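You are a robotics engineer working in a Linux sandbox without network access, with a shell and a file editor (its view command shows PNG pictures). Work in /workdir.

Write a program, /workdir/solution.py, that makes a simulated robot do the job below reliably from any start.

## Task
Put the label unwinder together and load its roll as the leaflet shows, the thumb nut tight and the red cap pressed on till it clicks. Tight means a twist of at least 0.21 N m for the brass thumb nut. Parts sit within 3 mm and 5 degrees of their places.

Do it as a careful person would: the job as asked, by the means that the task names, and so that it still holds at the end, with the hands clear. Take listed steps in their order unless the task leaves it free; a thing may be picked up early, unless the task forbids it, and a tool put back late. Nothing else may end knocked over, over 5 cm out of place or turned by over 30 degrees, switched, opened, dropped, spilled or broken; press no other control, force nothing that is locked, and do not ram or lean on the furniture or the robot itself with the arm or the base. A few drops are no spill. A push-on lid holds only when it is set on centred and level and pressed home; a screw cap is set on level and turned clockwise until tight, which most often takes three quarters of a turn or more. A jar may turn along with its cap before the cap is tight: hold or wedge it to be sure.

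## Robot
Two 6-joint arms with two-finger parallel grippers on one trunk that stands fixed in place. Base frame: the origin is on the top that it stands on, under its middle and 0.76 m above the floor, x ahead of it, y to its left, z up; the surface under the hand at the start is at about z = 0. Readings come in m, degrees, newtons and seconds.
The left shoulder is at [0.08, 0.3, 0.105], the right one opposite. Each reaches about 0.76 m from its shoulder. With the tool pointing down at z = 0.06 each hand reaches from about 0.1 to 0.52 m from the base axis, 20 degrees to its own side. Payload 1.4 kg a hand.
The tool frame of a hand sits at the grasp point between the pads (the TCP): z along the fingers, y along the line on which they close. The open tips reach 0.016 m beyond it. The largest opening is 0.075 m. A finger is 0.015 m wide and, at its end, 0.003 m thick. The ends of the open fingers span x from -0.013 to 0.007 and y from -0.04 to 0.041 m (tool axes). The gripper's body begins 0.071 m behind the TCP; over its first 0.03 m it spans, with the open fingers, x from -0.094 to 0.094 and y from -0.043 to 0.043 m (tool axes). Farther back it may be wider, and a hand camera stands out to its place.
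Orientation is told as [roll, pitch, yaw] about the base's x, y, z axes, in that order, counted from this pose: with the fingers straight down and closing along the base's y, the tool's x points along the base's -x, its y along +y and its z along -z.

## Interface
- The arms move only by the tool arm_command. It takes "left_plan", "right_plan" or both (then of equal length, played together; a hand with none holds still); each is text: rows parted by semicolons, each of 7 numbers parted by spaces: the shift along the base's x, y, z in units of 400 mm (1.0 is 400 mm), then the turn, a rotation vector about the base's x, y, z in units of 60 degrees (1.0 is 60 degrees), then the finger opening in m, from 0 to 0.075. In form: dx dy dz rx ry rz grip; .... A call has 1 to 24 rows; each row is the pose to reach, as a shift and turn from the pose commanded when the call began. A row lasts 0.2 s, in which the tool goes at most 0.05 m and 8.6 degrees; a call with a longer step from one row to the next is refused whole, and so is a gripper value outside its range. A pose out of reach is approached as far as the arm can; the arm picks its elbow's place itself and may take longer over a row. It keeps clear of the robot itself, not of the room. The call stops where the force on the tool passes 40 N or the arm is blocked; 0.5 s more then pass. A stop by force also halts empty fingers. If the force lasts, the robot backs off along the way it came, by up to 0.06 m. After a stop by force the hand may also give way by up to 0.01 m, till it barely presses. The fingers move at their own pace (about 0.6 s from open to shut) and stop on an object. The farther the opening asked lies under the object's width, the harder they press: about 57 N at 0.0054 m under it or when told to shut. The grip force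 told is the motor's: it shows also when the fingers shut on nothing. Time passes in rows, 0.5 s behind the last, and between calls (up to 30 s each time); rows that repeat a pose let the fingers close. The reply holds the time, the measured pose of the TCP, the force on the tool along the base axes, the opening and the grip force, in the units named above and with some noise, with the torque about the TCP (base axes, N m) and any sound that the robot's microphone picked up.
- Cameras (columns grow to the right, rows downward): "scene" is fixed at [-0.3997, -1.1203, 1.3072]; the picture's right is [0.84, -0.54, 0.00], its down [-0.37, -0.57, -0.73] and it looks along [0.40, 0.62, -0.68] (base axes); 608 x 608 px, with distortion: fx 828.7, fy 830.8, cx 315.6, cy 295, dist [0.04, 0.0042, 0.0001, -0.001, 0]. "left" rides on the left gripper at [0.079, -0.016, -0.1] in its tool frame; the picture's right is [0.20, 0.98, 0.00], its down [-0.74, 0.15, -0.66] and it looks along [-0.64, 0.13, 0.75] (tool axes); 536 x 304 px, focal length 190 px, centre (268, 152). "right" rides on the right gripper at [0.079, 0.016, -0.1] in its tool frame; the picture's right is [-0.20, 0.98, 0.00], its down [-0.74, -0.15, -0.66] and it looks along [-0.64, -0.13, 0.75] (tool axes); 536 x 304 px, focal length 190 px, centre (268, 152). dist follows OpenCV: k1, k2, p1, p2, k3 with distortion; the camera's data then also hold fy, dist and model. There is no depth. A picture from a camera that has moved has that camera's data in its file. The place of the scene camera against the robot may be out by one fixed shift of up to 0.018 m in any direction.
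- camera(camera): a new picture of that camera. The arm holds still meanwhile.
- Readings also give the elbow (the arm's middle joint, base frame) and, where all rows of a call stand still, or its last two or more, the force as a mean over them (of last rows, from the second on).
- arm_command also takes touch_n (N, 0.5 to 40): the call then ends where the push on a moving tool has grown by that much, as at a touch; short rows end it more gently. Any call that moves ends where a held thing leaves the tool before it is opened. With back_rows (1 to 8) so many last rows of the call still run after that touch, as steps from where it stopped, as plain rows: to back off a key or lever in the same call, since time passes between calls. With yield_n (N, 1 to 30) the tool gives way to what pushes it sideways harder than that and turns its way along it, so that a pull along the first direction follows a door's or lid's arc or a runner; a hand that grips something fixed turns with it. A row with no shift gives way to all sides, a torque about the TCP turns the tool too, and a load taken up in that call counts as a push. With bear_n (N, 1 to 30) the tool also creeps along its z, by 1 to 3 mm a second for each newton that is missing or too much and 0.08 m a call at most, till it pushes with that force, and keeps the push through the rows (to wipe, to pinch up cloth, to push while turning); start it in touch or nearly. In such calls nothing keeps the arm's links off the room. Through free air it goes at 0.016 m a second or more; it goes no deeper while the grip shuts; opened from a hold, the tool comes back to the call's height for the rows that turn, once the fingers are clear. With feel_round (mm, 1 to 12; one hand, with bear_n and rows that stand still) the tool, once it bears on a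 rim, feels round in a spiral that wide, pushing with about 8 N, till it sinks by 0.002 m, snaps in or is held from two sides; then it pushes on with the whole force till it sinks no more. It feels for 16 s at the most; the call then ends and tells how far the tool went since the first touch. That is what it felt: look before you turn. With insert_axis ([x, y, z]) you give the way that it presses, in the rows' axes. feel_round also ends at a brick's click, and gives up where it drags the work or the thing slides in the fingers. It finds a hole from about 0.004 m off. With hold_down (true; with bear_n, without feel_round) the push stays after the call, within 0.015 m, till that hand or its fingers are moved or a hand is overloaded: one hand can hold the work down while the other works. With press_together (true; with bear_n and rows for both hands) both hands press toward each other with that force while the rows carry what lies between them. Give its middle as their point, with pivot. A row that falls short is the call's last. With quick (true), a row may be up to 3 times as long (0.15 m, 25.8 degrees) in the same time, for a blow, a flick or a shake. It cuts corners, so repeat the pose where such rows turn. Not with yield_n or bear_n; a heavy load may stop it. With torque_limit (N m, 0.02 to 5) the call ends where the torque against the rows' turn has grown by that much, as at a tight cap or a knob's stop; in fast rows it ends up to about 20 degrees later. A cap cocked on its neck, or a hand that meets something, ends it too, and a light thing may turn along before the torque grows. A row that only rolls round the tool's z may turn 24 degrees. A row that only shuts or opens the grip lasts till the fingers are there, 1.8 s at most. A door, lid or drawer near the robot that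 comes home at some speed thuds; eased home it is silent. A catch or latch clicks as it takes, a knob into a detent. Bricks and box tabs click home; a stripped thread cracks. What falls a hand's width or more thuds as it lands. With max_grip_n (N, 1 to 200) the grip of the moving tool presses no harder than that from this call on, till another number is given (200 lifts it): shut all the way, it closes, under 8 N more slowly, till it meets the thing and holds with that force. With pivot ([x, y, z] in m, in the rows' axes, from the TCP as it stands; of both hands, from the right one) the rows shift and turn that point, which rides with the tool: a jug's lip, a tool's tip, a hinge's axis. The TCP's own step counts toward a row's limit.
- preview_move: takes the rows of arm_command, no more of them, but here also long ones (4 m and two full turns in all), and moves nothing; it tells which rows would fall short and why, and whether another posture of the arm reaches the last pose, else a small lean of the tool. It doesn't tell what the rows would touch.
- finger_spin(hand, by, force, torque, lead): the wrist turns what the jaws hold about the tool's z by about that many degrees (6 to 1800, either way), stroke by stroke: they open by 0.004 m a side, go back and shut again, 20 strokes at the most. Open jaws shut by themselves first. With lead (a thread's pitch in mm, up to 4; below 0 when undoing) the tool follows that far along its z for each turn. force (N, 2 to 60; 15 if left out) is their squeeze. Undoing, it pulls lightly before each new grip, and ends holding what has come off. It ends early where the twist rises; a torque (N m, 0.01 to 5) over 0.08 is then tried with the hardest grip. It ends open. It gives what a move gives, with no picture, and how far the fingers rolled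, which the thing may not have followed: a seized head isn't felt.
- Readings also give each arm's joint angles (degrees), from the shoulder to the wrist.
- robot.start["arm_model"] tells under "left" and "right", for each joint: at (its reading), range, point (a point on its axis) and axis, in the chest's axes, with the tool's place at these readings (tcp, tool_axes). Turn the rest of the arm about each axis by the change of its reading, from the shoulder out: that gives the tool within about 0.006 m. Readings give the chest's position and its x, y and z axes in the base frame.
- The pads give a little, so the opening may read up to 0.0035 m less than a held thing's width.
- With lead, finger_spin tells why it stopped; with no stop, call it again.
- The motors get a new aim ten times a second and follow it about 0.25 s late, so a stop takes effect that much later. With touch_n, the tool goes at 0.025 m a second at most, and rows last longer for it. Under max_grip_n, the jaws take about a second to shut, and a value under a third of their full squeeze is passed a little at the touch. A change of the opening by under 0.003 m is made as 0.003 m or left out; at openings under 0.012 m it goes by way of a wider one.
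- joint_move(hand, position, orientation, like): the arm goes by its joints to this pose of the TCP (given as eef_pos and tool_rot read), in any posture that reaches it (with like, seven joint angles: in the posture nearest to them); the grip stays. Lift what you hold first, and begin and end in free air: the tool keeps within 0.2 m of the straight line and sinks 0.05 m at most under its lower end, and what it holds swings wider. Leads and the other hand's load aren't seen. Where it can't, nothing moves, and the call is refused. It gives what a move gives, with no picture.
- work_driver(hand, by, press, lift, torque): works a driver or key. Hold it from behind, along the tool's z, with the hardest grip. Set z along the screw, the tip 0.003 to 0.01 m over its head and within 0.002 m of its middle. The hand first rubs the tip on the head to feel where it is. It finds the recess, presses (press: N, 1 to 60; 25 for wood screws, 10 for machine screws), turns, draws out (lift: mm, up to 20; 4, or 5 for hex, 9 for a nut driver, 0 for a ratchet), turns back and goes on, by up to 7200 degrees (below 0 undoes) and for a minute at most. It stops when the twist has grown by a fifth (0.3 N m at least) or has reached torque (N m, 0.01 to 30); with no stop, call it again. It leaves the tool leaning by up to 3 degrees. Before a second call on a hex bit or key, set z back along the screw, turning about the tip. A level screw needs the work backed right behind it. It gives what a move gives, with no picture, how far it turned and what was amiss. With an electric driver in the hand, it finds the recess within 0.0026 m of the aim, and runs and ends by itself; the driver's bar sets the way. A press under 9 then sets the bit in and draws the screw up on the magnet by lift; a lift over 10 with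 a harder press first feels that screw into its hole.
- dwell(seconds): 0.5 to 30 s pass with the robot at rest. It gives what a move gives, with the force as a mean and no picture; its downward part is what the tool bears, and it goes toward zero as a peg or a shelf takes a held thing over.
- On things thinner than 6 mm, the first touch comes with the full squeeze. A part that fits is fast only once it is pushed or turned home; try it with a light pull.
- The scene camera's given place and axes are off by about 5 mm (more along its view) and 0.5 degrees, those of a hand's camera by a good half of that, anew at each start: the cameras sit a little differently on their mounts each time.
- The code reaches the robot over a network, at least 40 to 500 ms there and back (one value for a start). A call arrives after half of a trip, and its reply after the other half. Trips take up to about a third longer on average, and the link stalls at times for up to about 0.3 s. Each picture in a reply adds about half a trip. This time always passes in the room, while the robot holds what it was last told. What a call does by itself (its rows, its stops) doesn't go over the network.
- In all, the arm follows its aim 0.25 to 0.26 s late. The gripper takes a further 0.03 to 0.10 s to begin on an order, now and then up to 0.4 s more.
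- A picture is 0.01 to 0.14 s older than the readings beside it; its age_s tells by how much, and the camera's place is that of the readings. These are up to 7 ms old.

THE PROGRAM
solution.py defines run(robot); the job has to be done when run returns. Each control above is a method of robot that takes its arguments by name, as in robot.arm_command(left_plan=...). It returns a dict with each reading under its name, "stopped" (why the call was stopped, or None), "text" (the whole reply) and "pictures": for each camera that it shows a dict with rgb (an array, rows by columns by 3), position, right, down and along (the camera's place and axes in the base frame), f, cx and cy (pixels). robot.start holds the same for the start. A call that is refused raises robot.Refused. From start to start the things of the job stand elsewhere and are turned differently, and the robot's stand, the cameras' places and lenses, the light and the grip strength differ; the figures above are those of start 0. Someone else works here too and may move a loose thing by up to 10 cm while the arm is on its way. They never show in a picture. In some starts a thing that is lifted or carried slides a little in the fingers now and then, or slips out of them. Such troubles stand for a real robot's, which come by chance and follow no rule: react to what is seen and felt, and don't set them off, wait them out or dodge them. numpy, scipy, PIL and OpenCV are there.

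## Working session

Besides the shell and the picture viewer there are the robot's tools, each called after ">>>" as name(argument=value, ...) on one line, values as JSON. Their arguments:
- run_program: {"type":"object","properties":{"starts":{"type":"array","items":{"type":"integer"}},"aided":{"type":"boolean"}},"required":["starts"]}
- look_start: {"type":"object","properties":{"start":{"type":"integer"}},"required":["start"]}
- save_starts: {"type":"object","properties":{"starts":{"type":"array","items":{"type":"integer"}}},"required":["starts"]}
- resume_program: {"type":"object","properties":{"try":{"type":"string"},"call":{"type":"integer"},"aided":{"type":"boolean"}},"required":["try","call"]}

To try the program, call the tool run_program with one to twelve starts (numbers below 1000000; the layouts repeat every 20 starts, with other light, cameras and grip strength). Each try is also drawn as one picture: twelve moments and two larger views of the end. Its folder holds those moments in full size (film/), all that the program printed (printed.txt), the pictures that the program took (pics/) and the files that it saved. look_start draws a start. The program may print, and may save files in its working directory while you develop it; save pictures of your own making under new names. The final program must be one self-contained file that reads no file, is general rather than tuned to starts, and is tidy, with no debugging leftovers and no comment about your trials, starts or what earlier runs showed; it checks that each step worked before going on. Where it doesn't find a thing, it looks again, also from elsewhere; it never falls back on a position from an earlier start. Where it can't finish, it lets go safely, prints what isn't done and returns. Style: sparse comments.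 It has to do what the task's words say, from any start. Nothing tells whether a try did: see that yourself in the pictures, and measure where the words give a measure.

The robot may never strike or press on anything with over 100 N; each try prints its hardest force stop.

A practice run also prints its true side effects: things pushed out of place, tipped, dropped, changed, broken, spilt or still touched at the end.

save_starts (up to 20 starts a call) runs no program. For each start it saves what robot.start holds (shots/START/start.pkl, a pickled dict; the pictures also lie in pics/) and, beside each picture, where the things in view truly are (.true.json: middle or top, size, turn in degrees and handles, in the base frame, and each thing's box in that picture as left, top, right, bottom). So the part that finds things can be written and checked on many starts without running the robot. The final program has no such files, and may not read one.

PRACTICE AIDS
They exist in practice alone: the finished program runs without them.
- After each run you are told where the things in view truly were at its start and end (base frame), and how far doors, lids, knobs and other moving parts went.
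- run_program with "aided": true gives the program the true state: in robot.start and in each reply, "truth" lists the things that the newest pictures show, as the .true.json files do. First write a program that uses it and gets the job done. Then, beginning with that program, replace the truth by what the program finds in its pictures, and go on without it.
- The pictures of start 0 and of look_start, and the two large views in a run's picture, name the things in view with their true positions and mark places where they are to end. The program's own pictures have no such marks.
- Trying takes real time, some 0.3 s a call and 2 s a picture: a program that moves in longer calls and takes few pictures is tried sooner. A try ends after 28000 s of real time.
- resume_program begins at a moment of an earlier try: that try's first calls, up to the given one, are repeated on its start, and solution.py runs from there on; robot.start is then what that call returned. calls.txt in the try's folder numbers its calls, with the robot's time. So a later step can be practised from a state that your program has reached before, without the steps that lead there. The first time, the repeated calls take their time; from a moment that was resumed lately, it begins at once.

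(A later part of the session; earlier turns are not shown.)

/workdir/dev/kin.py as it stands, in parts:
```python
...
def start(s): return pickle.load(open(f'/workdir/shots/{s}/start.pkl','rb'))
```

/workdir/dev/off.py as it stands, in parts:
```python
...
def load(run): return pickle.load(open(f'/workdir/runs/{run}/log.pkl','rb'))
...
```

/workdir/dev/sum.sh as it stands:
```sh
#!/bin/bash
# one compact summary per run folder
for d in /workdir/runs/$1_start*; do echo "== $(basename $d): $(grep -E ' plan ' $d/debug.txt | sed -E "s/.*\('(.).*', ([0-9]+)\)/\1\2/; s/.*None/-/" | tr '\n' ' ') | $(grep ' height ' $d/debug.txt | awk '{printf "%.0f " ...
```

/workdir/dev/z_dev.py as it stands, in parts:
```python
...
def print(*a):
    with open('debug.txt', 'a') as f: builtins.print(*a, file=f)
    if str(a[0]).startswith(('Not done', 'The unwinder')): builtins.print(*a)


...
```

>>> run_program(starts=[24,26,22,23,25,27,29,31,36,38,39,34], aided=false)

```text
start 24: the program ran to its end; ended at 1936 s after 1283 calls; force stops 0; side effects: none; picture: runs/020_start24/film.png
truly, at the start (base frame, m): unwinder base middle [0.299, -0.199, 0.053], turned -167.0 degrees; brake collar middle [0.232, -0.518, 0.01], turned -106.0 degrees; blue hub flange middle [0.3, 0.146, 0.017], turned -95.0 degrees; blank label roll middle [0.317, -0.547, 0.025], turned -106.0 degrees; orange top flange middle [0.428, 0.134, 0.013], turned -95.0 degrees; guide roller middle [0.299, -0.63, 0.029], turned -106.0 degrees; brass thumb nut middle [0.234, -0.601, 0.012], turned -106.0 degrees; red post cap middle [0.183, -0.571, 0.012], turned -106.0 degrees; left end divider middle [0.445, 0.294, 0.045], turned -91.0 degrees; label unwinder leaflet middle [0.545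, -0.216, 0.133], turned -89.0 degrees; flange tray middle [0.364, 0.14, 0.005], turned -95.0 degrees; status card middle [0.602, 0.179, 0.033], turned -91.0 degrees; tall carton middle [0.317, 0.545, 0.143], turned -97.0 degrees; pending sign stand middle [0.663, 0.178, 0.026], turned -91.0 degrees; flat carton middle [0.623, 0.506, 0.053], turned -100.0 degrees; unwinder parts tray middle [0.253, -0.571, 0.01], turned -106.0 degrees
truly, at the end (base frame, m): unwinder base middle [0.261, -0.286, 0.053], turned -167.0 degrees; blue hub flange middle [0.296, -0.278, 0.039], turned -60.0 degrees; blank label roll middle [0.296, -0.279, 0.05], turned 49.0 degrees; orange top flange middle [0.296, -0.278, 0.079], turned -84.0 degrees; guide roller middle [0.284, -0.051, 0.011], turned -10.0 degrees; brass thumb nut middle [0.296, -0.278, 0.096], turned -56.0 degrees; red post cap middle [0.18, -0.571, 0.012], turned -106.0 degrees; unwinder parts tray middle [0.251, -0.571, 0.01], turned -106.0 degrees; left end divider middle [0.445, 0.294, 0.045], turned -91.0 degrees; tall carton middle [0.317, 0.545, 0.143], turned -97.0 degrees; flange tray middle [0.364, 0.14, 0.005], turned -95.0 degrees; status card middle [0.188, -0.785, 0.033], turned -90.0 degrees; in-progress sign stand middle [0.249, -0.785, 0.026], turned -90.0 degrees; label unwinder leaflet middle [0.545, -0.216, 0.133], turned -89.0 degrees; status card middle [0.388, -0.785, 0.033], turned -90.0 degrees; brown-taped carton middle [0.61, 0.544, 0.195], turned -93.0 degrees
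Not done: guide roller, red cap.

start 26: the program ran to its end; ended at 846 s after 438 calls; force stops 0; side effects: none; picture: runs/020_start26/film.png
truly, at the start (base frame, m): unwinder base middle [0.26, -0.09, 0.053], turned 24.0 degrees; brake collar middle [0.408, -0.385, 0.01], turned -91.0 degrees; blue hub flange middle [0.248, 0.244, 0.017], turned -92.0 degrees; blank label roll middle [0.498, -0.391, 0.025], turned -91.0 degrees; orange top flange middle [0.376, 0.239, 0.013], turned -92.0 degrees; guide roller middle [0.502, -0.476, 0.029], turned -91.0 degrees; brass thumb nut middle [0.432, -0.466, 0.012], turned -91.0 degrees; red post cap middle [0.374, -0.45, 0.012], turned -91.0 degrees; flange tray middle [0.312, 0.242, 0.005], turned -92.0 degrees; status card middle [0.238, -0.635, 0.033], turned -90.0 degrees; in-progress sign stand middle [0.299, -0.635, 0.026], turned -90.0 degrees; left end divider middle [0.495, 0.444, 0.045], turned -91.0 degrees; unwinder parts tray middle [0.442, -0.431, 0.01], turned -91.0 degrees; status card middle [0.438, -0.635, 0.033], turned -90.0 degrees; status card middle [0.652, 0.329, 0.033], turned -91.0 degrees; done sign stand middle [0.499, -0.635, 0.026], turned -90.0 degrees
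truly, at the end (base frame, m): unwinder base middle [0.26, -0.09, 0.053], turned 24.0 degrees; blue hub flange middle [0.228, -0.104, 0.039], turned 56.0 degrees; blank label roll middle [0.228, -0.104, 0.05], turned 138.0 degrees; orange top flange middle [0.228, -0.104, 0.079], turned 47.0 degrees; guide roller middle [0.33, -0.081, 0.051], turned 9.0 degrees; brass thumb nut middle [0.228, -0.104, 0.096], turned -36.0 degrees; red post cap middle [0.33, -0.081, 0.086], turned -28.0 degrees; flange tray middle [0.312, 0.242, 0.005], turned -92.0 degrees; status card middle [0.238, -0.635, 0.033], turned -90.0 degrees; in-progress sign stand middle [0.299, -0.635, 0.026], turned -90.0 degrees; unwinder parts tray middle [0.442, -0.431, 0.01], turned -91.0 degrees; left end divider middle [0.495, 0.444, 0.045], turned -91.0 degrees; status card middle [0.438, -0.635, 0.033], turned -90.0 degrees; done sign stand middle [0.499, -0.635, 0.026], turned -90.0 degrees
The unwinder is assembled.

start 22: the program ran to its end; ended at 644 s after 428 calls; force stops 0; side effects: none; picture: runs/020_start22/film.png
truly, at the start (base frame, m): unwinder base middle [0.258, -0.152, 0.053], turned 79.0 degrees; brake collar middle [0.228, -0.433, 0.01], turned -94.0 degrees; blue hub flange middle [0.293, 0.243, 0.017], turned -103.0 degrees; blank label roll middle [0.317, -0.445, 0.025], turned -94.0 degrees; orange top flange middle [0.418, 0.215, 0.013], turned -103.0 degrees; guide roller middle [0.316, -0.53, 0.029], turned -94.0 degrees; brass thumb nut middle [0.247, -0.515, 0.012], turned -94.0 degrees; red post cap middle [0.19, -0.496, 0.012], turned -94.0 degrees; unwinder parts tray middle [0.259, -0.481, 0.01], turned -94.0 degrees; flange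 tray middle [0.356, 0.229, 0.005], turned -103.0 degrees; left end divider middle [0.445, 0.394, 0.045], turned -91.0 degrees; status card middle [0.188, -0.685, 0.033], turned -90.0 degrees; status card middle [0.602, 0.279, 0.033], turned -91.0 degrees; in-progress sign stand middle [0.249, -0.685, 0.026], turned -90.0 degrees; pending sign stand middle [0.663, 0.278, 0.026], turned -91.0 degrees; status card middle [0.388, -0.685, 0.033], turned -90.0 degrees
truly, at the end (base frame, m): unwinder base middle [0.258, -0.152, 0.053], turned 79.0 degrees; blue hub flange middle [0.252, -0.186, 0.039], turned 147.0 degrees; blank label roll middle [0.252, -0.186, 0.05], turned -32.0 degrees; orange top flange middle [0.252, -0.186, 0.079], turned 163.0 degrees; guide roller middle [0.291, -0.089, 0.051], turned -6.0 degrees; brass thumb nut middle [0.252, -0.187, 0.096], turned -49.0 degrees; red post cap middle [0.29, -0.089, 0.086], turned 8.0 degrees; unwinder parts tray middle [0.259, -0.481, 0.01], turned -94.0 degrees; flange tray middle [0.356, 0.229, 0.005], turned -103.0 degrees; left end divider middle [0.445, 0.394, 0.045], turned -91.0 degrees; status card middle [0.188, -0.685, 0.033], turned -90.0 degrees; in-progress sign stand middle [0.249, -0.685, 0.026], turned -90.0 degrees; tall carton middle [0.317, 0.645, 0.143], turned -97.0 degrees; status card middle [0.388, -0.685, 0.033], turned -90.0 degrees; status card middle [0.602, 0.279, 0.033], turned -91.0 degrees; done sign stand middle [0.449, -0.685, 0.026], turned -90.0 degrees
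The unwinder is assembled.

start 23: the program ran to its end; ended at 758 s after 440 calls; force stops 0; side effects: none; picture: runs/020_start23/film.png
truly, at the start (base frame, m): unwinder base middle [0.188, -0.141, 0.053], turned -14.0 degrees; brake collar middle [0.378, -0.515, 0.01], turned -83.0 degrees; blue hub flange middle [0.289, 0.188, 0.017], turned -84.0 degrees; blank label roll middle [0.468, -0.509, 0.025], turned -83.0 degrees; orange top flange middle [0.416, 0.202, 0.013], turned -84.0 degrees; guide roller middle [0.483, -0.593, 0.029], turned -83.0 degrees; brass thumb nut middle [0.412, -0.591, 0.012], turned -83.0 degrees; red post cap middle [0.353, -0.583, 0.012], turned -83.0 degrees; left end divider middle [0.495, 0.344, 0.045], turned -91.0 degrees; flange tray middle [0.353, 0.195, 0.005], turned -84.0 degrees; status card middle [0.238, -0.735, 0.033], turned -90.0 degrees; unwinder parts tray middle [0.418, -0.555, 0.01], turned -83.0 degrees; in-progress sign stand middle [0.299, -0.735, 0.026], turned -90.0 degrees; status card middle [0.652, 0.229, 0.033], turned -91.0 degrees; tall carton middle [0.367, 0.595, 0.143], turned -97.0 degrees; pending sign stand middle [0.713, 0.228, 0.026], turned -91.0 degrees
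truly, at the end (base frame, m): unwinder base middle [0.276, -0.189, 0.053], turned -20.0 degrees; blue hub flange middle [0.242, -0.177, 0.039], turned -135.0 degrees; blank label roll middle [0.243, -0.177, 0.05], turned -62.0 degrees; orange top flange middle [0.243, -0.177, 0.079], turned -148.0 degrees; guide roller middle [0.334, -0.231, 0.051], turned -14.0 degrees; brass thumb nut middle [0.243, -0.177, 0.096], turned 54.0 degrees; red post cap middle [0.333, -0.231, 0.086], turned -26.0 degrees; flange tray middle [0.353, 0.195, 0.005], turned -84.0 degrees; left end divider middle [0.495, 0.344, 0.045], turned -91.0 degrees; unwinder parts tray middle [0.418, -0.554, 0.01], turned -83.0 degrees; tall carton middle [0.367, 0.595, 0.143], turned -97.0 degrees; status card middle [0.238, -0.735, 0.033], turned -90.0 degrees; in-progress sign stand middle [0.299, -0.735, 0.026], turned -90.0 degrees; label unwinder leaflet middle [0.495, -0.199, 0.133], turned -97.0 degrees; status card middle [0.438, -0.735, 0.033], turned -90.0 degrees; status card middle [0.652, 0.229, 0.033], turned -91.0 degrees
The unwinder is assembled.

start 25: the program ran to its end; ended at 720 s after 510 calls; force stops 0; side effects: none; picture: runs/020_start25/film.png
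truly, at the start (base frame, m): unwinder base middle [0.251, 0.018, 0.053], turned -146.0 degrees; brake collar middle [0.424, -0.278, 0.01], turned -84.0 degrees; blue hub flange middle [0.227, 0.332, 0.017], turned -94.0 degrees; blank label roll middle [0.514, -0.273, 0.025], turned -84.0 degrees; orange top flange middle [0.355, 0.324, 0.013], turned -94.0 degrees; guide roller middle [0.528, -0.357, 0.029], turned -84.0 degrees; brass thumb nut middle [0.457, -0.355, 0.012], turned -84.0 degrees; red post cap middle [0.398, -0.346, 0.012], turned -84.0 degrees; unwinder parts tray middle [0.463, -0.319, 0.01], turned -84.0 degrees; flange tray middle [0.291, 0.328, 0.005], turned -94.0 degrees; status card middle [0.438, -0.535, 0.033], turned -90.0 degrees; done sign stand middle [0.499, -0.535, 0.026], turned -90.0 degrees; in-progress sign stand middle [0.299, -0.535, 0.026], turned -90.0 degrees; left end divider middle [0.495, 0.544, 0.045], turned -91.0 degrees; status card middle [0.652, 0.429, 0.033], turned -91.0 degrees; status card middle [0.238, -0.535, 0.033], turned -90.0 degrees
truly, at the end (base frame, m): unwinder base middle [0.251, 0.018, 0.053], turned -147.0 degrees; blue hub flange middle [0.28, 0.037, 0.039], turned 155.0 degrees; blank label roll middle [0.281, 0.037, 0.05], turned -80.0 degrees; orange top flange middle [0.28, 0.036, 0.079], turned 174.0 degrees; guide roller middle [0.184, -0.003, 0.051], turned -8.0 degrees; brass thumb nut middle [0.28, 0.037, 0.096], turned -96.0 degrees; red post cap middle [0.183, -0.003, 0.086], turned -10.0 degrees; status card middle [0.238, -0.535, 0.033], turned -90.0 degrees; flange tray middle [0.291, 0.328, 0.005], turned -94.0 degrees; in-progress sign stand middle [0.299, -0.535, 0.026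], turned -90.0 degrees; status card middle [0.438, -0.535, 0.033], turned -90.0 degrees; done sign stand middle [0.499, -0.535, 0.026], turned -90.0 degrees; unwinder parts tray middle [0.465, -0.312, 0.01], turned -85.0 degrees; left end divider middle [0.495, 0.544, 0.045], turned -91.0 degrees; spare lane divider middle [0.515, -0.625, 0.045], turned -90.0 degrees; spare lane divider middle [0.515, -0.675, 0.045], turned -90.0 degrees
The unwinder is assembled.

start 27: the program ran to its end; ended at 1825 s after 1086 calls; force stops 0; side effects: none; picture: runs/020_start27/film.png
truly, at the start (base frame, m): unwinder base middle [0.189, -0.036, 0.053], turned 8.0 degrees; brake collar middle [0.41, -0.395, 0.01], turned -80.0 degrees; blue hub flange middle [0.344, 0.303, 0.017], turned -102.0 degrees; blank label roll middle [0.499, -0.385, 0.025], turned -80.0 degrees; orange top flange middle [0.469, 0.277, 0.013], turned -102.0 degrees; guide roller middle [0.519, -0.468, 0.029], turned -80.0 degrees; brass thumb nut middle [0.448, -0.47, 0.012], turned -80.0 degrees; red post cap middle [0.388, -0.465, 0.012], turned -80.0 degrees; flange tray middle [0.406, 0.29, 0.005], turned -102.0 degrees; status card middle [0.238, -0.635, 0.033], turned -90.0 degrees; in-progress sign stand middle [0.299, -0.635, 0.026], turned -90.0 degrees; left end divider middle [0.495, 0.444, 0.045], turned -91.0 degrees; unwinder parts tray middle [0.452, -0.433, 0.01], turned -80.0 degrees; status card middle [0.438, -0.635, 0.033], turned -90.0 degrees; status card middle [0.652, 0.329, 0.033], turned -91.0 degrees; done sign stand middle [0.499, -0.635, 0.026], turned -90.0 degrees
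truly, at the end (base frame, m): unwinder base middle [0.189, -0.036, 0.053], turned 8.0 degrees; blue hub flange middle [0.155, -0.04, 0.039], turned -97.0 degrees; blank label roll middle [0.155, -0.04, 0.05], turned -69.0 degrees; orange top flange middle [0.155, -0.04, 0.079], turned -113.0 degrees; guide roller middle [0.345, -0.117, 0.01], turned -56.0 degrees; brass thumb nut middle [0.155, -0.041, 0.096], turned -48.0 degrees; red post cap middle [0.388, -0.464, 0.012], turned -80.0 degrees; flange tray middle [0.406, 0.29, 0.005], turned -102.0 degrees; status card middle [0.238, -0.635, 0.033], turned -90.0 degrees; in-progress sign stand middle [0.299, -0.635, 0.026], turned -90.0 degrees; unwinder parts tray middle [0.451, -0.433, 0.01], turned -80.0 degrees; left end divider middle [0.495, 0.444, 0.045], turned -91.0 degrees; status card middle [0.438, -0.635, 0.033], turned -90.0 degrees; done sign stand middle [0.499, -0.635, 0.026], turned -90.0 degrees; status card middle [0.652, 0.329, 0.033], turned -91.0 degrees
Not done: guide roller, red cap.

start 29: the program ran to its end; ended at 701 s after 461 calls; force stops 0; side effects: none; picture: runs/020_start29/film.png
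truly, at the start (base frame, m): unwinder base middle [0.231, -0.199, 0.053], turned 12.0 degrees; brake collar middle [0.255, -0.513, 0.01], turned -77.0 degrees; blue hub flange middle [0.314, 0.151, 0.017], turned -91.0 degrees; blank label roll middle [0.344, -0.498, 0.025], turned -77.0 degrees; orange top flange middle [0.442, 0.15, 0.013], turned -91.0 degrees; guide roller middle [0.367, -0.58, 0.029], turned -77.0 degrees; brass thumb nut middle [0.297, -0.586, 0.012], turned -77.0 degrees; red post cap middle [0.237, -0.584, 0.012], turned -77.0 degrees; left end divider middle [0.445, 0.344, 0.045], turned -91.0 degrees; label unwinder leaflet middle [0.52, -0.163, 0.133], turned -94.0 degrees; flange tray middle [0.378, 0.151, 0.005], turned -91.0 degrees; status card middle [0.602, 0.229, 0.033], turned -91.0 degrees; pending sign stand middle [0.663, 0.228, 0.026], turned -91.0 degrees; unwinder parts tray middle [0.299, -0.549, 0.01], turned -77.0 degrees; tall carton middle [0.317, 0.595, 0.143], turned -97.0 degrees; flat carton middle [0.623, 0.556, 0.053], turned -100.0 degrees
truly, at the end (base frame, m): unwinder base middle [0.231, -0.199, 0.053], turned 12.0 degrees; blue hub flange middle [0.197, -0.206, 0.039], turned -156.0 degrees; blank label roll middle [0.197, -0.206, 0.05], turned -21.0 degrees; orange top flange middle [0.196, -0.207, 0.079], turned -177.0 degrees; guide roller middle [0.302, -0.205, 0.051], turned -52.0 degrees; brass thumb nut middle [0.196, -0.206, 0.096], turned 11.0 degrees; red post cap middle [0.301, -0.205, 0.086], turned 3.0 degrees; unwinder parts tray middle [0.298, -0.55, 0.01], turned -78.0 degrees; left end divider middle [0.445, 0.344, 0.045], turned -91.0 degrees; flange tray middle [0.378, 0.151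, 0.005], turned -91.0 degrees; tall carton middle [0.317, 0.595, 0.143], turned -97.0 degrees; status card middle [0.188, -0.735, 0.033], turned -90.0 degrees; in-progress sign stand middle [0.249, -0.735, 0.026], turned -90.0 degrees; status card middle [0.388, -0.735, 0.033], turned -90.0 degrees; status card middle [0.602, 0.229, 0.033], turned -91.0 degrees; done sign stand middle [0.449, -0.735, 0.026], turned -90.0 degrees
The unwinder is assembled.

start 31: the program ran to its end; ended at 671 s after 465 calls; force stops 0; side effects: none; picture: runs/020_start31/film.png
truly, at the start (base frame, m): unwinder base middle [0.294, -0.21, 0.053], turned 75.0 degrees; brake collar middle [0.324, -0.493, 0.01], turned -76.0 degrees; blue hub flange middle [0.338, 0.199, 0.017], turned -93.0 degrees; blank label roll middle [0.413, -0.475, 0.025], turned -76.0 degrees; orange top flange middle [0.465, 0.192, 0.013], turned -93.0 degrees; guide roller middle [0.438, -0.557, 0.029], turned -76.0 degrees; brass thumb nut middle [0.368, -0.564, 0.012], turned -76.0 degrees; red post cap middle [0.308, -0.564, 0.012], turned -76.0 degrees; left end divider middle [0.495, 0.344, 0.045], turned -91.0 degrees; flange tray middle [0.402, 0.196, 0.005], turned -93.0 degrees; unwinder parts tray middle [0.369, -0.528, 0.01], turned -76.0 degrees; status card middle [0.238, -0.735, 0.033], turned -90.0 degrees; in-progress sign stand middle [0.299, -0.735, 0.026], turned -90.0 degrees; status card middle [0.652, 0.229, 0.033], turned -91.0 degrees; tall carton middle [0.367, 0.595, 0.143], turned -97.0 degrees; pending sign stand middle [0.713, 0.228, 0.026], turned -91.0 degrees
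truly, at the end (base frame, m): unwinder base middle [0.294, -0.21, 0.053], turned 75.0 degrees; blue hub flange middle [0.286, -0.245, 0.039], turned 117.0 degrees; blank label roll middle [0.286, -0.245, 0.05], turned -35.0 degrees; orange top flange middle [0.285, -0.245, 0.079], turned 174.0 degrees; guide roller middle [0.331, -0.15, 0.051], turned -30.0 degrees; brass thumb nut middle [0.285, -0.244, 0.096], turned -58.0 degrees; red post cap middle [0.331, -0.15, 0.086], turned -1.0 degrees; flange tray middle [0.401, 0.196, 0.005], turned -93.0 degrees; unwinder parts tray middle [0.369, -0.528, 0.01], turned -76.0 degrees; left end divider middle [0.495, 0.344, 0.045], turned -91.0 degrees; status card middle [0.238, -0.735, 0.033], turned -90.0 degrees; in-progress sign stand middle [0.299, -0.735, 0.026], turned -90.0 degrees; status card middle [0.438, -0.735, 0.033], turned -90.0 degrees; status card middle [0.652, 0.229, 0.033], turned -91.0 degrees
The unwinder is assembled.

start 36: the program ran to its end; ended at 747 s after 445 calls; force stops 0; side effects: none; picture: runs/020_start36/film.png
truly, at the start (base frame, m): unwinder base middle [0.337, -0.051, 0.053], turned -47.0 degrees; brake collar middle [0.405, -0.369, 0.01], turned -85.0 degrees; blue hub flange middle [0.299, 0.255, 0.017], turned -96.0 degrees; blank label roll middle [0.495, -0.367, 0.025], turned -85.0 degrees; orange top flange middle [0.427, 0.243, 0.013], turned -96.0 degrees; guide roller middle [0.506, -0.452, 0.029], turned -85.0 degrees; brass thumb nut middle [0.436, -0.447, 0.012], turned -85.0 degrees; red post cap middle [0.377, -0.437, 0.012], turned -85.0 degrees; flange tray middle [0.363, 0.249, 0.005], turned -96.0 degrees; status card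 middle [0.238, -0.635, 0.033], turned -90.0 degrees; in-progress sign stand middle [0.299, -0.635, 0.026], turned -90.0 degrees; left end divider middle [0.495, 0.444, 0.045], turned -91.0 degrees; unwinder parts tray middle [0.443, -0.412, 0.01], turned -85.0 degrees; status card middle [0.438, -0.635, 0.033], turned -90.0 degrees; status card middle [0.652, 0.329, 0.033], turned -91.0 degrees; done sign stand middle [0.499, -0.635, 0.026], turned -90.0 degrees
truly, at the end (base frame, m): unwinder base middle [0.337, -0.051, 0.053], turned -47.0 degrees; blue hub flange middle [0.313, -0.025, 0.039], turned -138.0 degrees; orange top flange middle [0.313, -0.026, 0.079], turned -140.0 degrees; guide roller middle [0.37, -0.114, 0.051], turned -37.0 degrees; red post cap middle [0.369, -0.114, 0.086], turned -29.0 degrees; flange tray middle [0.363, 0.249, 0.005], turned -96.0 degrees; status card middle [0.238, -0.635, 0.033], turned -90.0 degrees; in-progress sign stand middle [0.299, -0.635, 0.026], turned -90.0 degrees; unwinder parts tray middle [0.444, -0.412, 0.01], turned -85.0 degrees; left end divider middle [0.495, 0.444, 0.045], turned -91.0 degrees; status card middle [0.438, -0.635, 0.033], turned -90.0 degrees; done sign stand middle [0.499, -0.635, 0.026], turned -90.0 degrees; status card middle [0.652, 0.329, 0.033], turned -91.0 degrees
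The unwinder is assembled.

start 38: the program ran to its end; ended at 800 s after 446 calls; force stops 0; side effects: none; picture: runs/020_start38/film.png
truly, at the start (base frame, m): unwinder base middle [0.285, -0.255, 0.053], turned 104.0 degrees; brake collar middle [0.388, -0.524, 0.01], turned -97.0 degrees; blue hub flange middle [0.269, 0.145, 0.017], turned -90.0 degrees; blank label roll middle [0.477, -0.54, 0.025], turned -97.0 degrees; orange top flange middle [0.397, 0.145, 0.013], turned -90.0 degrees; guide roller middle [0.472, -0.625, 0.029], turned -97.0 degrees; brass thumb nut middle [0.403, -0.607, 0.012], turned -97.0 degrees; red post cap middle [0.347, -0.585, 0.012], turned -97.0 degrees; left end divider middle [0.495, 0.294, 0.045], turned -91.0 degrees; status card middle [0.238, -0.785, 0.033], turned -90.0 degrees; flange tray middle [0.333, 0.145, 0.005], turned -90.0 degrees; in-progress sign stand middle [0.299, -0.785, 0.026], turned -90.0 degrees; unwinder parts tray middle [0.417, -0.573, 0.01], turned -97.0 degrees; tall carton middle [0.367, 0.545, 0.143], turned -97.0 degrees; status card middle [0.652, 0.179, 0.033], turned -91.0 degrees; status card middle [0.438, -0.785, 0.033], turned -90.0 degrees
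truly, at the end (base frame, m): unwinder base middle [0.285, -0.255, 0.053], turned 104.0 degrees; blue hub flange middle [0.294, -0.289, 0.039], turned -175.0 degrees; blank label roll middle [0.294, -0.289, 0.05], turned -65.0 degrees; orange top flange middle [0.293, -0.288, 0.079], turned 180.0 degrees; guide roller middle [0.289, -0.184, 0.051], turned -32.0 degrees; brass thumb nut middle [0.293, -0.289, 0.096], turned -71.0 degrees; red post cap middle [0.288, -0.184, 0.086], turned -26.0 degrees; flange tray middle [0.333, 0.145, 0.005], turned -90.0 degrees; tall carton middle [0.367, 0.545, 0.143], turned -97.0 degrees; left end divider middle [0.495, 0.294, 0.045], turned -91.0 degrees; unwinder parts tray middle [0.418, -0.571, 0.01], turned -96.0 degrees; status card middle [0.238, -0.785, 0.033], turned -90.0 degrees; in-progress sign stand middle [0.299, -0.785, 0.026], turned -90.0 degrees
The unwinder is assembled.

start 39: the program ran to its end; ended at 698 s after 422 calls; force stops 0; side effects: none; picture: runs/020_start39/film.png
truly, at the start (base frame, m): unwinder base middle [0.211, -0.051, 0.053], turned 38.0 degrees; brake collar middle [0.224, -0.345, 0.01], turned -89.0 degrees; blue hub flange middle [0.241, 0.334, 0.017], turned -105.0 degrees; blank label roll middle [0.314, -0.348, 0.025], turned -89.0 degrees; orange top flange middle [0.365, 0.3, 0.013], turned -105.0 degrees; guide roller middle [0.321, -0.432, 0.029], turned -89.0 degrees; brass thumb nut middle [0.251, -0.424, 0.012], turned -89.0 degrees; red post cap middle [0.192, -0.41, 0.012], turned -89.0 degrees; unwinder parts tray middle [0.26, -0.389, 0.01], turned -89.0 degrees; flange tray middle [0.303, 0.317, 0.005], turned -105.0 degrees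; in-progress sign stand middle [0.249, -0.585, 0.026], turned -90.0 degrees; status card middle [0.188, -0.585, 0.033], turned -90.0 degrees; status card middle [0.388, -0.585, 0.033], turned -90.0 degrees; done sign stand middle [0.449, -0.585, 0.026], turned -90.0 degrees; left end divider middle [0.445, 0.494, 0.045], turned -91.0 degrees; status card middle [0.602, 0.379, 0.033], turned -91.0 degrees
truly, at the end (base frame, m): unwinder base middle [0.251, 0.031, 0.053], turned 36.0 degrees; blue hub flange middle [0.223, 0.011, 0.039], turned -179.0 degrees; blank label roll middle [0.224, 0.011, 0.05], turned -14.0 degrees; orange top flange middle [0.222, 0.01, 0.079], turned -168.0 degrees; guide roller middle [0.318, 0.056, 0.051], turned 33.0 degrees; brass thumb nut middle [0.223, 0.011, 0.096], turned -8.0 degrees; red post cap middle [0.317, 0.056, 0.086], turned 25.0 degrees; flange tray middle [0.303, 0.317, 0.005], turned -105.0 degrees; unwinder parts tray middle [0.259, -0.388, 0.01], turned -89.0 degrees; status card middle [0.188, -0.585, 0.033], turned -90.0 degrees; in-progress sign stand middle [0.249, -0.585, 0.026], turned -90.0 degrees; status card middle [0.388, -0.585, 0.033], turned -90.0 degrees; left end divider middle [0.445, 0.494, 0.045], turned -91.0 degrees; done sign stand middle [0.449, -0.585, 0.026], turned -90.0 degrees; status card middle [0.602, 0.379, 0.033], turned -91.0 degrees; spare lane divider middle [0.465, -0.675, 0.045], turned -90.0 degrees
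The unwinder is assembled.

start 34: the program ran to its end; ended at 642 s after 417 calls; force stops 0; side effects: none; picture: runs/020_start34/film.png
truly, at the start (base frame, m): unwinder base middle [0.2, -0.008, 0.053], turned 177.0 degrees; brake collar middle [0.316, -0.306, 0.01], turned -69.0 degrees; blue hub flange middle [0.285, 0.386, 0.017], turned -89.0 degrees; blank label roll middle [0.402, -0.279, 0.025], turned -69.0 degrees; orange top flange middle [0.413, 0.388, 0.013], turned -89.0 degrees; guide roller middle [0.437, -0.357, 0.029], turned -69.0 degrees; brass thumb nut middle [0.368, -0.372, 0.012], turned -69.0 degrees; red post cap middle [0.308, -0.379, 0.012], turned -69.0 degrees; unwinder parts tray middle [0.365, -0.336, 0.01], turned -69.0 degrees; flange tray middle [0.349, 0.387, 0.005], turned -89.0 degrees; label unwinder leaflet middle [0.527, 0.033, 0.133], turned -74.0 degrees; status card middle [0.438, -0.535, 0.033], turned -90.0 degrees; done sign stand middle [0.499, -0.535, 0.026], turned -90.0 degrees; in-progress sign stand middle [0.299, -0.535, 0.026], turned -90.0 degrees; status card middle [0.238, -0.535, 0.033], turned -90.0 degrees; spare lane divider middle [0.515, -0.625, 0.045], turned -90.0 degrees
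truly, at the end (base frame, m): unwinder base middle [0.2, -0.008, 0.053], turned 177.0 degrees; blue hub flange middle [0.235, -0.009, 0.039], turned -168.0 degrees; blank label roll middle [0.235, -0.009, 0.05], turned -15.0 degrees; orange top flange middle [0.235, -0.01, 0.079], turned -162.0 degrees; guide roller middle [0.133, 0.017, 0.051], turned 14.0 degrees; brass thumb nut middle [0.235, -0.01, 0.096], turned -13.0 degrees; red post cap middle [0.134, 0.016, 0.086], turned 25.0 degrees; status card middle [0.238, -0.535, 0.033], turned -90.0 degrees; flange tray middle [0.349, 0.387, 0.005], turned -89.0 degrees; in-progress sign stand middle [0.299, -0.535, 0.026], turned -90.0 degrees; unwinder parts tray middle [0.364, -0.337, 0.01], turned -70.0 degrees; status card middle [0.438, -0.535, 0.033], turned -90.0 degrees; done sign stand middle [0.499, -0.535, 0.026], turned -90.0 degrees; left end divider middle [0.495, 0.544, 0.045], turned -91.0 degrees; label unwinder leaflet middle [0.527, 0.033, 0.133], turned -74.0 degrees; spare lane divider middle [0.515, -0.625, 0.045], turned -90.0 degrees
The unwinder is assembled.
```

```bash
cd /workdir/dev && ./sum.sh 020 5 | cut -c1-170; for s in 24 27; do echo "--- $s"; n=$(grep -n "plan guide" ../runs/020_start$s/debug.txt | head -1 | cut -d: -f1); sed -n "$n,$((n+60))p" ../runs/020_start$s/debug.txt | grep -v "cand\|re 77" | cut -c1-190 | head -36; done
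```

```text
== 020_start22: r0 - r0 r0 - r0 r0 r0 r0  | 14 26 30 71 97 89 26 78  | re99 0 fails 12 feel 0
== 020_start23: r0 - r0 r5 - r0 r0 r20 r0  | 14 26 29 71 98 89 27 78  | re99 0 fails 2 feel 0
== 020_start24: r0 - r5 r5 r5 - r5 r5 - - - - - - - -  | 14 26 30 71 97 88  | re99 6 fails 41 feel 0
   #115 Setback: the blue hub flange slipped out of the fingers.
   #655 Setback: no hand can bring the guide roller to its place.
   #730 Setback: no hand can bring the guide roller to its place.
   #783 Setback: the guide roller slipped out of the fingers.
   #863 Setback: the guide roller was not found.
== 020_start25: r10 l0 r10 l0 r10 r15 r0  | 14 26 30 71 97 89 27 79  | re99 2 fails 18 feel 0
== 020_start26: r0 l15 r0 l15 r0 r10 r10 r0  | 15 26 29 71 97 88 27 78  | re99 4 fails 4 feel 1
   #366 Setback: the guide roller is not where it was.
== 020_start27: r0 l0 r0 l0 r0 r0 r15  | 14 26 30 71 98 89  | re99 5 fails 5 feel 0
   #191 Setback: the thumb nut is not where it was.
   #364 Setback: the guide roller slipped out of the fingers.
   #442 Setback: the guide roller was not found.
   #522 Setback: the guide roller was not found.
   #602 Setback: the guide roller was not found.
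== 020_start29: r0 - r0 r0 - - r0 r0 r0 r0 r0  | 14 26 29 71 97 88 26 78  | re99 4 fails 4 feel 0
   #169 Setback: the orange top flange slipped out of the fingers.
   #203 Setback: the orange top flange is not where it was.
== 020_start31: r0 - r0 r0 - - r0 r0 r15 r0  | 15 26 30 70 97 89 27 78  | re99 0 fails 8 feel 0
   #177 Setback: the orange top flange is not where it was.
== 020_start34: r10 l10 r10 l10 r10 r5 r0  | 14 26 30 71 97 89 27 79  | re99 1 fails 5 feel 0
== 020_start36: r0 r0 l15 r0 l15 r0 r10 r0  | 14 26 30 72 98 89 27 78  | re99 0 fails 3 feel 2
   #28 Setback: the brake collar is not where it was.
   #420 Setback: the red cap did not go on.
== 020_start38: r0 r0 - r0 r15 - r0 r10 r25 r0  | 14 26 30 70 97 89 27 78  | re99 0 fails 1 feel 0
   #29 Setback: the brake collar is not where it was.
== 020_start39: r0 l0 r0 l0 r0 r15 r10  | 14 26 30 71 98 89 26 79  | re99 1 fails 2 feel 0
--- 24
#586 plan guide roller None
#588 spots 83 [ 0.28 -0.06  0.  ] 0.02
#591 track guide roller OK sup 0.94 sh 1.00 su 2.2 re 3.0 [ 287.9 -640.1    3.8] true None None
#593 track guide roller OK sup 0.69 sh 1.00 su 4.0 re 2.5 [ 287.5 -639.7    4.2] true None None
#595 track guide roller OK sup 0.65 sh 1.00 su 1.6 re 2.5 [ 287.5 -639.6    4.3] true None None
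#595 grasp miss (tool) [-1.1 -0.2 -0.2] [-0.1 -0.2  0.1] F [ 1.8 -2.6  0.6]
#596 arm_command {'max_grip_n': 30} t 852.7 F [0.3, -1.5, 0.9] M [0.02, -0.03, -0.03] op 0.0209 28.7 STOP None []
#597 track guide roller OK sup 0.81 sh 0.81 su 1.5 re 0.0 [ 287.5 -640.     4.2] true None None inhand [ 3.3  0.1 29.9] [-0.1  0.9]
#597 held guide roller [ 3.3  0.1 29.9] dx [ 0.3  0.1 -0.2] [-0.1  0.9  0. ] op 0.0209 28.7 F [ 0.3 -1.5  0.9]
#599 track guide roller OK sup 0.73 sh 0.81 su 1.1 re 0.0 [ 286.5 -637.9   57.2] true None None inhand [ 3.4  0.2 30.1] [0.1 1.3]
#599 held guide roller [ 3.4  0.2 30.1] dx [ 0.3  0.2 -0.3] [0.1 1.3 0. ] op 0.0209 28.9 F [ 0.5  0.2 -1. ]
#602 track guide roller OK sup 0.72 sh 0.81 su 1.0 re 0.0 [282.4 -61.3  62. ] true None None inhand [ 3.4  0.1 30.1] [0.1 1.5]
#612 track guide roller OK sup 0.98 sh 1.00 su 0.9 re 11.5 [279.7 -60.6   1.4] true None None
#612 plan guide roller None
#615 spots 83 [ 0.3 -0.1  0. ] 0.03
#617 track guide roller OK sup 0.88 sh 1.00 su 1.1 re 8.6 [279.4 -61.4   0.1] true None None
#619 track guide roller OK sup 0.84 sh 1.00 su 1.3 re 2.5 [279.4 -61.5  -0.4] true None None
#621 track guide roller OK sup 0.73 sh 1.00 su 0.7 re 2.5 [279.3 -61.6  -0.3] true None None
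#621 grasp miss (tool) [-0.1 -0.6 -0.1] [-0.   0.1  0.1] F [-0.5  0.2  1.2]
#622 arm_command {'max_grip_n': 30} t 897.5 F [0.5, -0.1, 0.9] M [0.04, 0.0, -0.03] op 0.0209 28.3 STOP None []
#623 track guide roller OK sup 0.63 sh 0.81 su 1.8 re 0.0 [279.9 -61.5  -0.7] true None None inhand [-2.   0.2 29.9] [0.5 0.9]
#623 held guide roller [-2.   0.2 29.9] dx [ 0.4  0.2 -0.4] [0.5 0.9 0. ] op 0.0209 28.3 F [ 0.5 -0.1  0.9]
#625 track guide roller OK sup 0.84 sh 0.81 su 0.7 re 0.0 [279.9 -62.2  54.5] true None None inhand [-2.1  0.2 30.1] [0.4 1.2]
#625 held guide roller [-2.1  0.2 30.1] dx [ 0.5  0.2 -0.7] [0.4 1.2 0. ] op 0.0209 28.7 F [ 1.4  2.  -0.2]
#628 track guide roller OK sup 0.76 sh 0.81 su 0.7 re 0.0 [ 299.2 -100.    58.9] true None None inhand [-2.2  0.2 30.3] [0.4 1.3]
#639 track guide roller OK sup 0.98 sh 1.00 su 0.6 re 10.0 [ 299.  -101.1    0.7] true None None
#639 plan guide roller None
#642 spots 83 [ 0.22 -0.12  0.  ] 0.03
#645 track base OK sup 1.00 sh 0.23 su 1.4 re 3.1 [ 250.2 -292.     0. ] true None None
#645 track guide roller OK sup 0.94 sh 1.00 su 0.8 re 6.4 [ 299.3 -101.1    0.1] true None None
#647 track base OK sup 0.94 sh 0.22 su 2.0 re 2.5 [ 250.1 -292.1    0. ] true None None
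#647 track guide roller OK sup 0.78 sh 1.00 su 1.1 re 2.5 [ 299.3 -101.    -0.5] true None None
#649 track guide roller OK sup 0.79 sh 1.00 su 1.1 re 2.5 [ 299.3 -101.    -0.6] true None None
#649 grasp miss (tool) [ 0.6 -1.4 -0.5] [-0.1  0.3  0.1] F [-3.  -1.9 -1.1]
#650 arm_command {'max_grip_n': 30} t 938.6 F [-0.3, -0.1, -0.2] M [-0.02, 0.01, 0.04] op 0.0209 28.0 STOP None []
#651 track guide roller OK sup 0.71 sh 0.80 su 1.1 re 0.0 [ 299.1 -101.4    0.5] true None None inhand [-1.3  0.4 30.1] [ 0.  -0.2]
--- 27
#352 plan guide roller ('right', 15)
#354 track guide roller OK sup 0.90 sh 1.00 su 2.5 re 2.5 [ 517.5 -467.1    4.8] true None None
#357 track guide roller OK sup 0.90 sh 1.00 su 2.7 re 2.7 [ 517.5 -467.     5. ] true None None
#359 track guide roller OK sup 0.76 sh 1.00 su 0.6 re 2.5 [ 517.4 -467.     5. ] true None None
#359 grasp miss (tool) [ 0.7  0.6 -1.5] [-0. -0.  0.] F [-2.   1.1 -1.1]
#360 arm_command {'max_grip_n': 30} t 594.9 F [0.4, 0.8, 1.6] M [0.03, 0.02, -0.02] op 0.0211 30.7 STOP None []
#361 track guide roller OK sup 0.84 sh 0.85 su 1.0 re 0.0 [ 517.3 -466.6    5.2] true None None inhand [ 5.6  0.1 34.4] [0.1 0.5]
#361 held guide roller [ 5.6  0.1 34.4] dx [-0.3  0.1  0. ] [0.1 0.5 0. ] op 0.0211 30.7 F [0.4 0.8 1.6]
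#363 track guide roller OK sup 0.86 sh 0.85 su 0.7 re 0.0 [ 518.4 -465.5   66. ] true None None inhand [ 5.5  0.1 34.5] [0.1 0.7]
#363 held guide roller [ 5.5  0.1 34.5] dx [-0.2  0.1 -0.1] [0.1 0.7 0. ] op 0.0211 30.8 F [-4.2  0.8 -2.4]
#364 arm_command {} t 602.8 F [-1.4, -1.0, -2.0] M [0.03, -0.02, 0.02] op 0.0042 0.2 STOP stopped in row 24 (right hand): the held thing left the tool; the commanded pose is now the measured
Setback: the guide roller slipped out of the fingers.
#367 track base OK sup 1.00 sh 0.58 su 2.0 re 2.5 [186.7 -35.1   0. ] true None None
#369 track base OK sup 1.00 sh 0.41 su 0.7 re 2.5 [186.7 -35.1   0. ] true None None
#371 track base OK sup 1.00 sh 0.56 su 2.9 re 2.5 [186.7 -35.    0. ] true None None
#373 track base OK sup 0.87 sh 0.57 su 1.0 re 2.5 [186.8 -35.3   0. ] true None None
#375 track base OK sup 1.00 sh 0.39 su 1.3 re 2.5 [186.8 -35.3   0. ] true None None
#377 track red cap OK sup 0.83 sh 0.82 su 1.8 re 2.5 [ 386.5 -464.2    5.8] true None None
#379 track red cap OK sup 0.93 sh 0.94 su 0.9 re 2.5 [ 386.4 -464.3    5.7] true None None
#381 track base OK sup 1.00 sh 0.46 su 1.6 re 2.5 [187.  -35.2   0. ] true None None
#383 track red cap OK sup 0.99 sh 0.94 su 0.6 re 2.5 [ 386.4 -464.4    5.6] true None None
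#385 track base OK sup 1.00 sh 0.68 su 1.0 re 2.5 [187.  -35.2   0. ] true None None
#387 track base OK sup 0.90 sh 0.47 su 0.6 re 2.5 [187.  -35.3   0. ] true None None
```

```bash
cd /workdir/dev && grep -l preview x*.py; cat $(grep -l preview x*.py | tail -1); cat reach2.py; python3 - <<'E'
import pickle
s=pickle.load(open('/workdir/shots/0/start.pkl','rb'))
m=s['arm_model']['right']
for k,v in m.items(): print(k,v)
E
ls /workdir/runs/020_start27/film | head -20
```

```text
x8.py


def experiment(robot):
    job = Job(robot); R = job.right; out = []
    R.travel(R.polar_pose(.24, 0, .15, 5 * DEG)); now = R.posture.read
    radii = np.arange(.22, .06, -.007)[:23]
    for z in (.025, .05, .08, .12, .15):
        for lean in (0, 12, 25):
            line = []
            for sw in (0, 30, -30, 60, -60, 85):
                reads = [R.polar_pose(r, 0, z, lean * DEG, sw * DEG) for r in radii]
                rows = [np.r_[(q[:3, 3] - now[:3, 3]) / 0.4, rotvec(q[:3, :3] @ now[:3, :3].T) / (60 * DEG), .05] for q in reads]
                o = robot.r.preview_move(right_plan="; ".join(" ".join(f"{v:.5f}" for v in row) for row in rows))
                out.append((z, lean, sw, o['text']))
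    pickle.dump((radii, out), open('prev.pkl', 'wb')); print(out[0][3]); print(out[-1][3])
from kin import *
st=start(0);R=Kin(st,'right')
for t in [0,5,10,15,20,25,30,40]:
    out=[]
    for z in [0.01,0.04,0.07,0.1,0.13,0.16,0.2,0.25]:
        rs=[];q=None
        for r in np.arange(0.05,0.7,0.01):
            qq,e=R.ik(np.array([0.06+r,-0.3,z]),rpy([0,-t,0]))
            if e<5e-4 and qq[2]>np.radians(12): rs.append(r)
        out.append(f'z{z}:{min(rs):.2f}-{max(rs):.2f}' if rs else f'z{z}: none')
    print(t,*out)
print(rpy([0,-20,0])[:,2])
at [0.38, 26.67, 0.0, 71.64, 83.02, 89.63, 0.35]
range [[-148.0, 173.0], [-88.0, 118.0], [0.0, 0.0], [2.0, 175.0], [-88.0, 88.0], [2.0, 178.0], [-118.0, 118.0]]
point [[0.06, -0.3, -0.0409], [0.08, -0.2998, 0.0], [0.08, -0.2998, 0.0], [0.1985, -0.299, 0.236], [0.4496, -0.2974, 0.2599], [0.4874, -0.2971, 0.185], [0.447, -0.2972, 0.1506]]
axis [[0.0, 0.0, 1.0], [-0.0067, 1.0, 0.0], [0.0, 0.0, 0.0], [-0.0067, 1.0, 0.0], [-0.0067, 1.0, 0.0], [-0.9997, -0.0067, 0.0232], [-0.0233, 0.0063, -0.9997]]
slides [False, False, False, False, False, False, False]
tcp [0.4, -0.2964, 0.0207]
tool_axes [[-0.9997, -0.0006, 0.0233], [-0.0004, 1.0, 0.0063], [-0.0233, 0.0063, -0.9997]]
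00_0s.png
01_53s.png
02_109s.png
03_179s.png
04_280s.png
05_441s.png
06_614s.png
07_808s.png
08_1000s.png
09_1239s.png
10_1533s.png
11_1825s.png
```

```bash
cd /workdir && python3 -c "
import cv2,numpy as np,glob
a=cv2.imread('start0/pics/000_scene.png'); print(a.shape)
fs=sorted(glob.glob('runs/020_start27/film/*')); print([ (f.split('/')[-1],cv2.imread(f).shape) for f in fs][-3:])
cv2.imwrite('/tmp/v.png', cv2.imread(fs[-1]))
"
```

```text
(608, 608, 3)
[('09_1239s.png', (400, 640, 3)), ('10_1533s.png', (400, 640, 3)), ('11_1825s.png', (400, 640, 3))]
```

View /workdir/runs/020_start27/film.png

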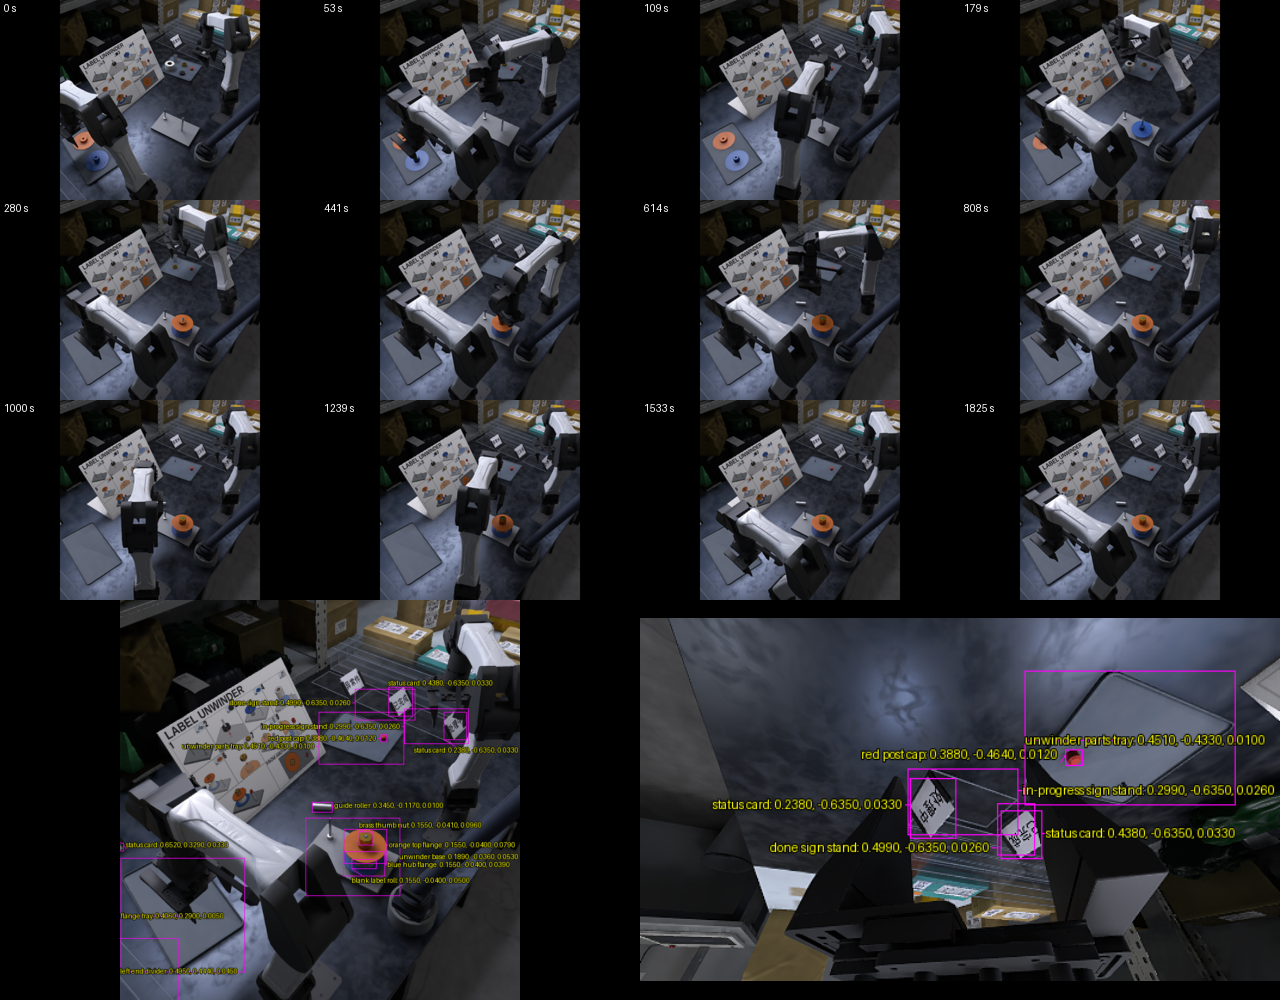

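```bash
cd /workdir && python3 -c "
import cv2,numpy as np,glob
ims=[]
for s in range(20):
    f=glob.glob(f'shots/{s}/**/*scene*.png',recursive=True)
    import pickle
    st=pickle.load(open(f'shots/{s}/start.pkl','rb')); p=st['pictures']['scene']
    R=np.array([p['right'],p['down'],p['along']]); 
    for side in ('right','left'):
        v=R@(np.array(st[side+'_eef_pos'])+[0,0,.06]-np.array(p['position'])); u=v[:2]/v[2]*p['f']+[p['cx'],p['cy']]
        r=int(.15/v[2]*p['f'])
        if u.min()>r*.8 and u.max()<608-r*.8:
            im=cv2.getRectSubPix(np.ascontiguousarray(p['rgb'][:,:,::-1]),(2*r,2*r),tuple(map(float,u)))
            im=cv2.resize((255*(im/255)**.55).astype(np.uint8),(400,400),interpolation=cv2.INTER_CUBIC); ims.append(im); print(s,side,np.round(p['position'],2),r)
ims=ims[:12]
cv2.imwrite('/tmp/v.png', np.vstack([np.hstack(ims[i:i+4]) for i in range(0,len(ims)//4*4,4)]))
" | head -12
```

```text
0 right [-0.4  -1.12  1.31] 78
0 left [-0.4  -1.12  1.31] 63
1 left [-0.1  -0.56  0.8 ] 84
2 right [-0.41 -0.93  1.51] 83
2 left [-0.41 -0.93  1.51] 63
3 right [-0.32  0.81  0.94] 78
4 right [-0.27 -1.18  0.84] 97
4 left [-0.27 -1.18  0.84] 72
5 right [-0.33 -0.7   1.08] 88
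5 left [-0.33 -0.7   1.08] 70
8 right [-0.43 -0.6   0.37] 92
8 left [-0.43 -0.6   0.37] 64
```

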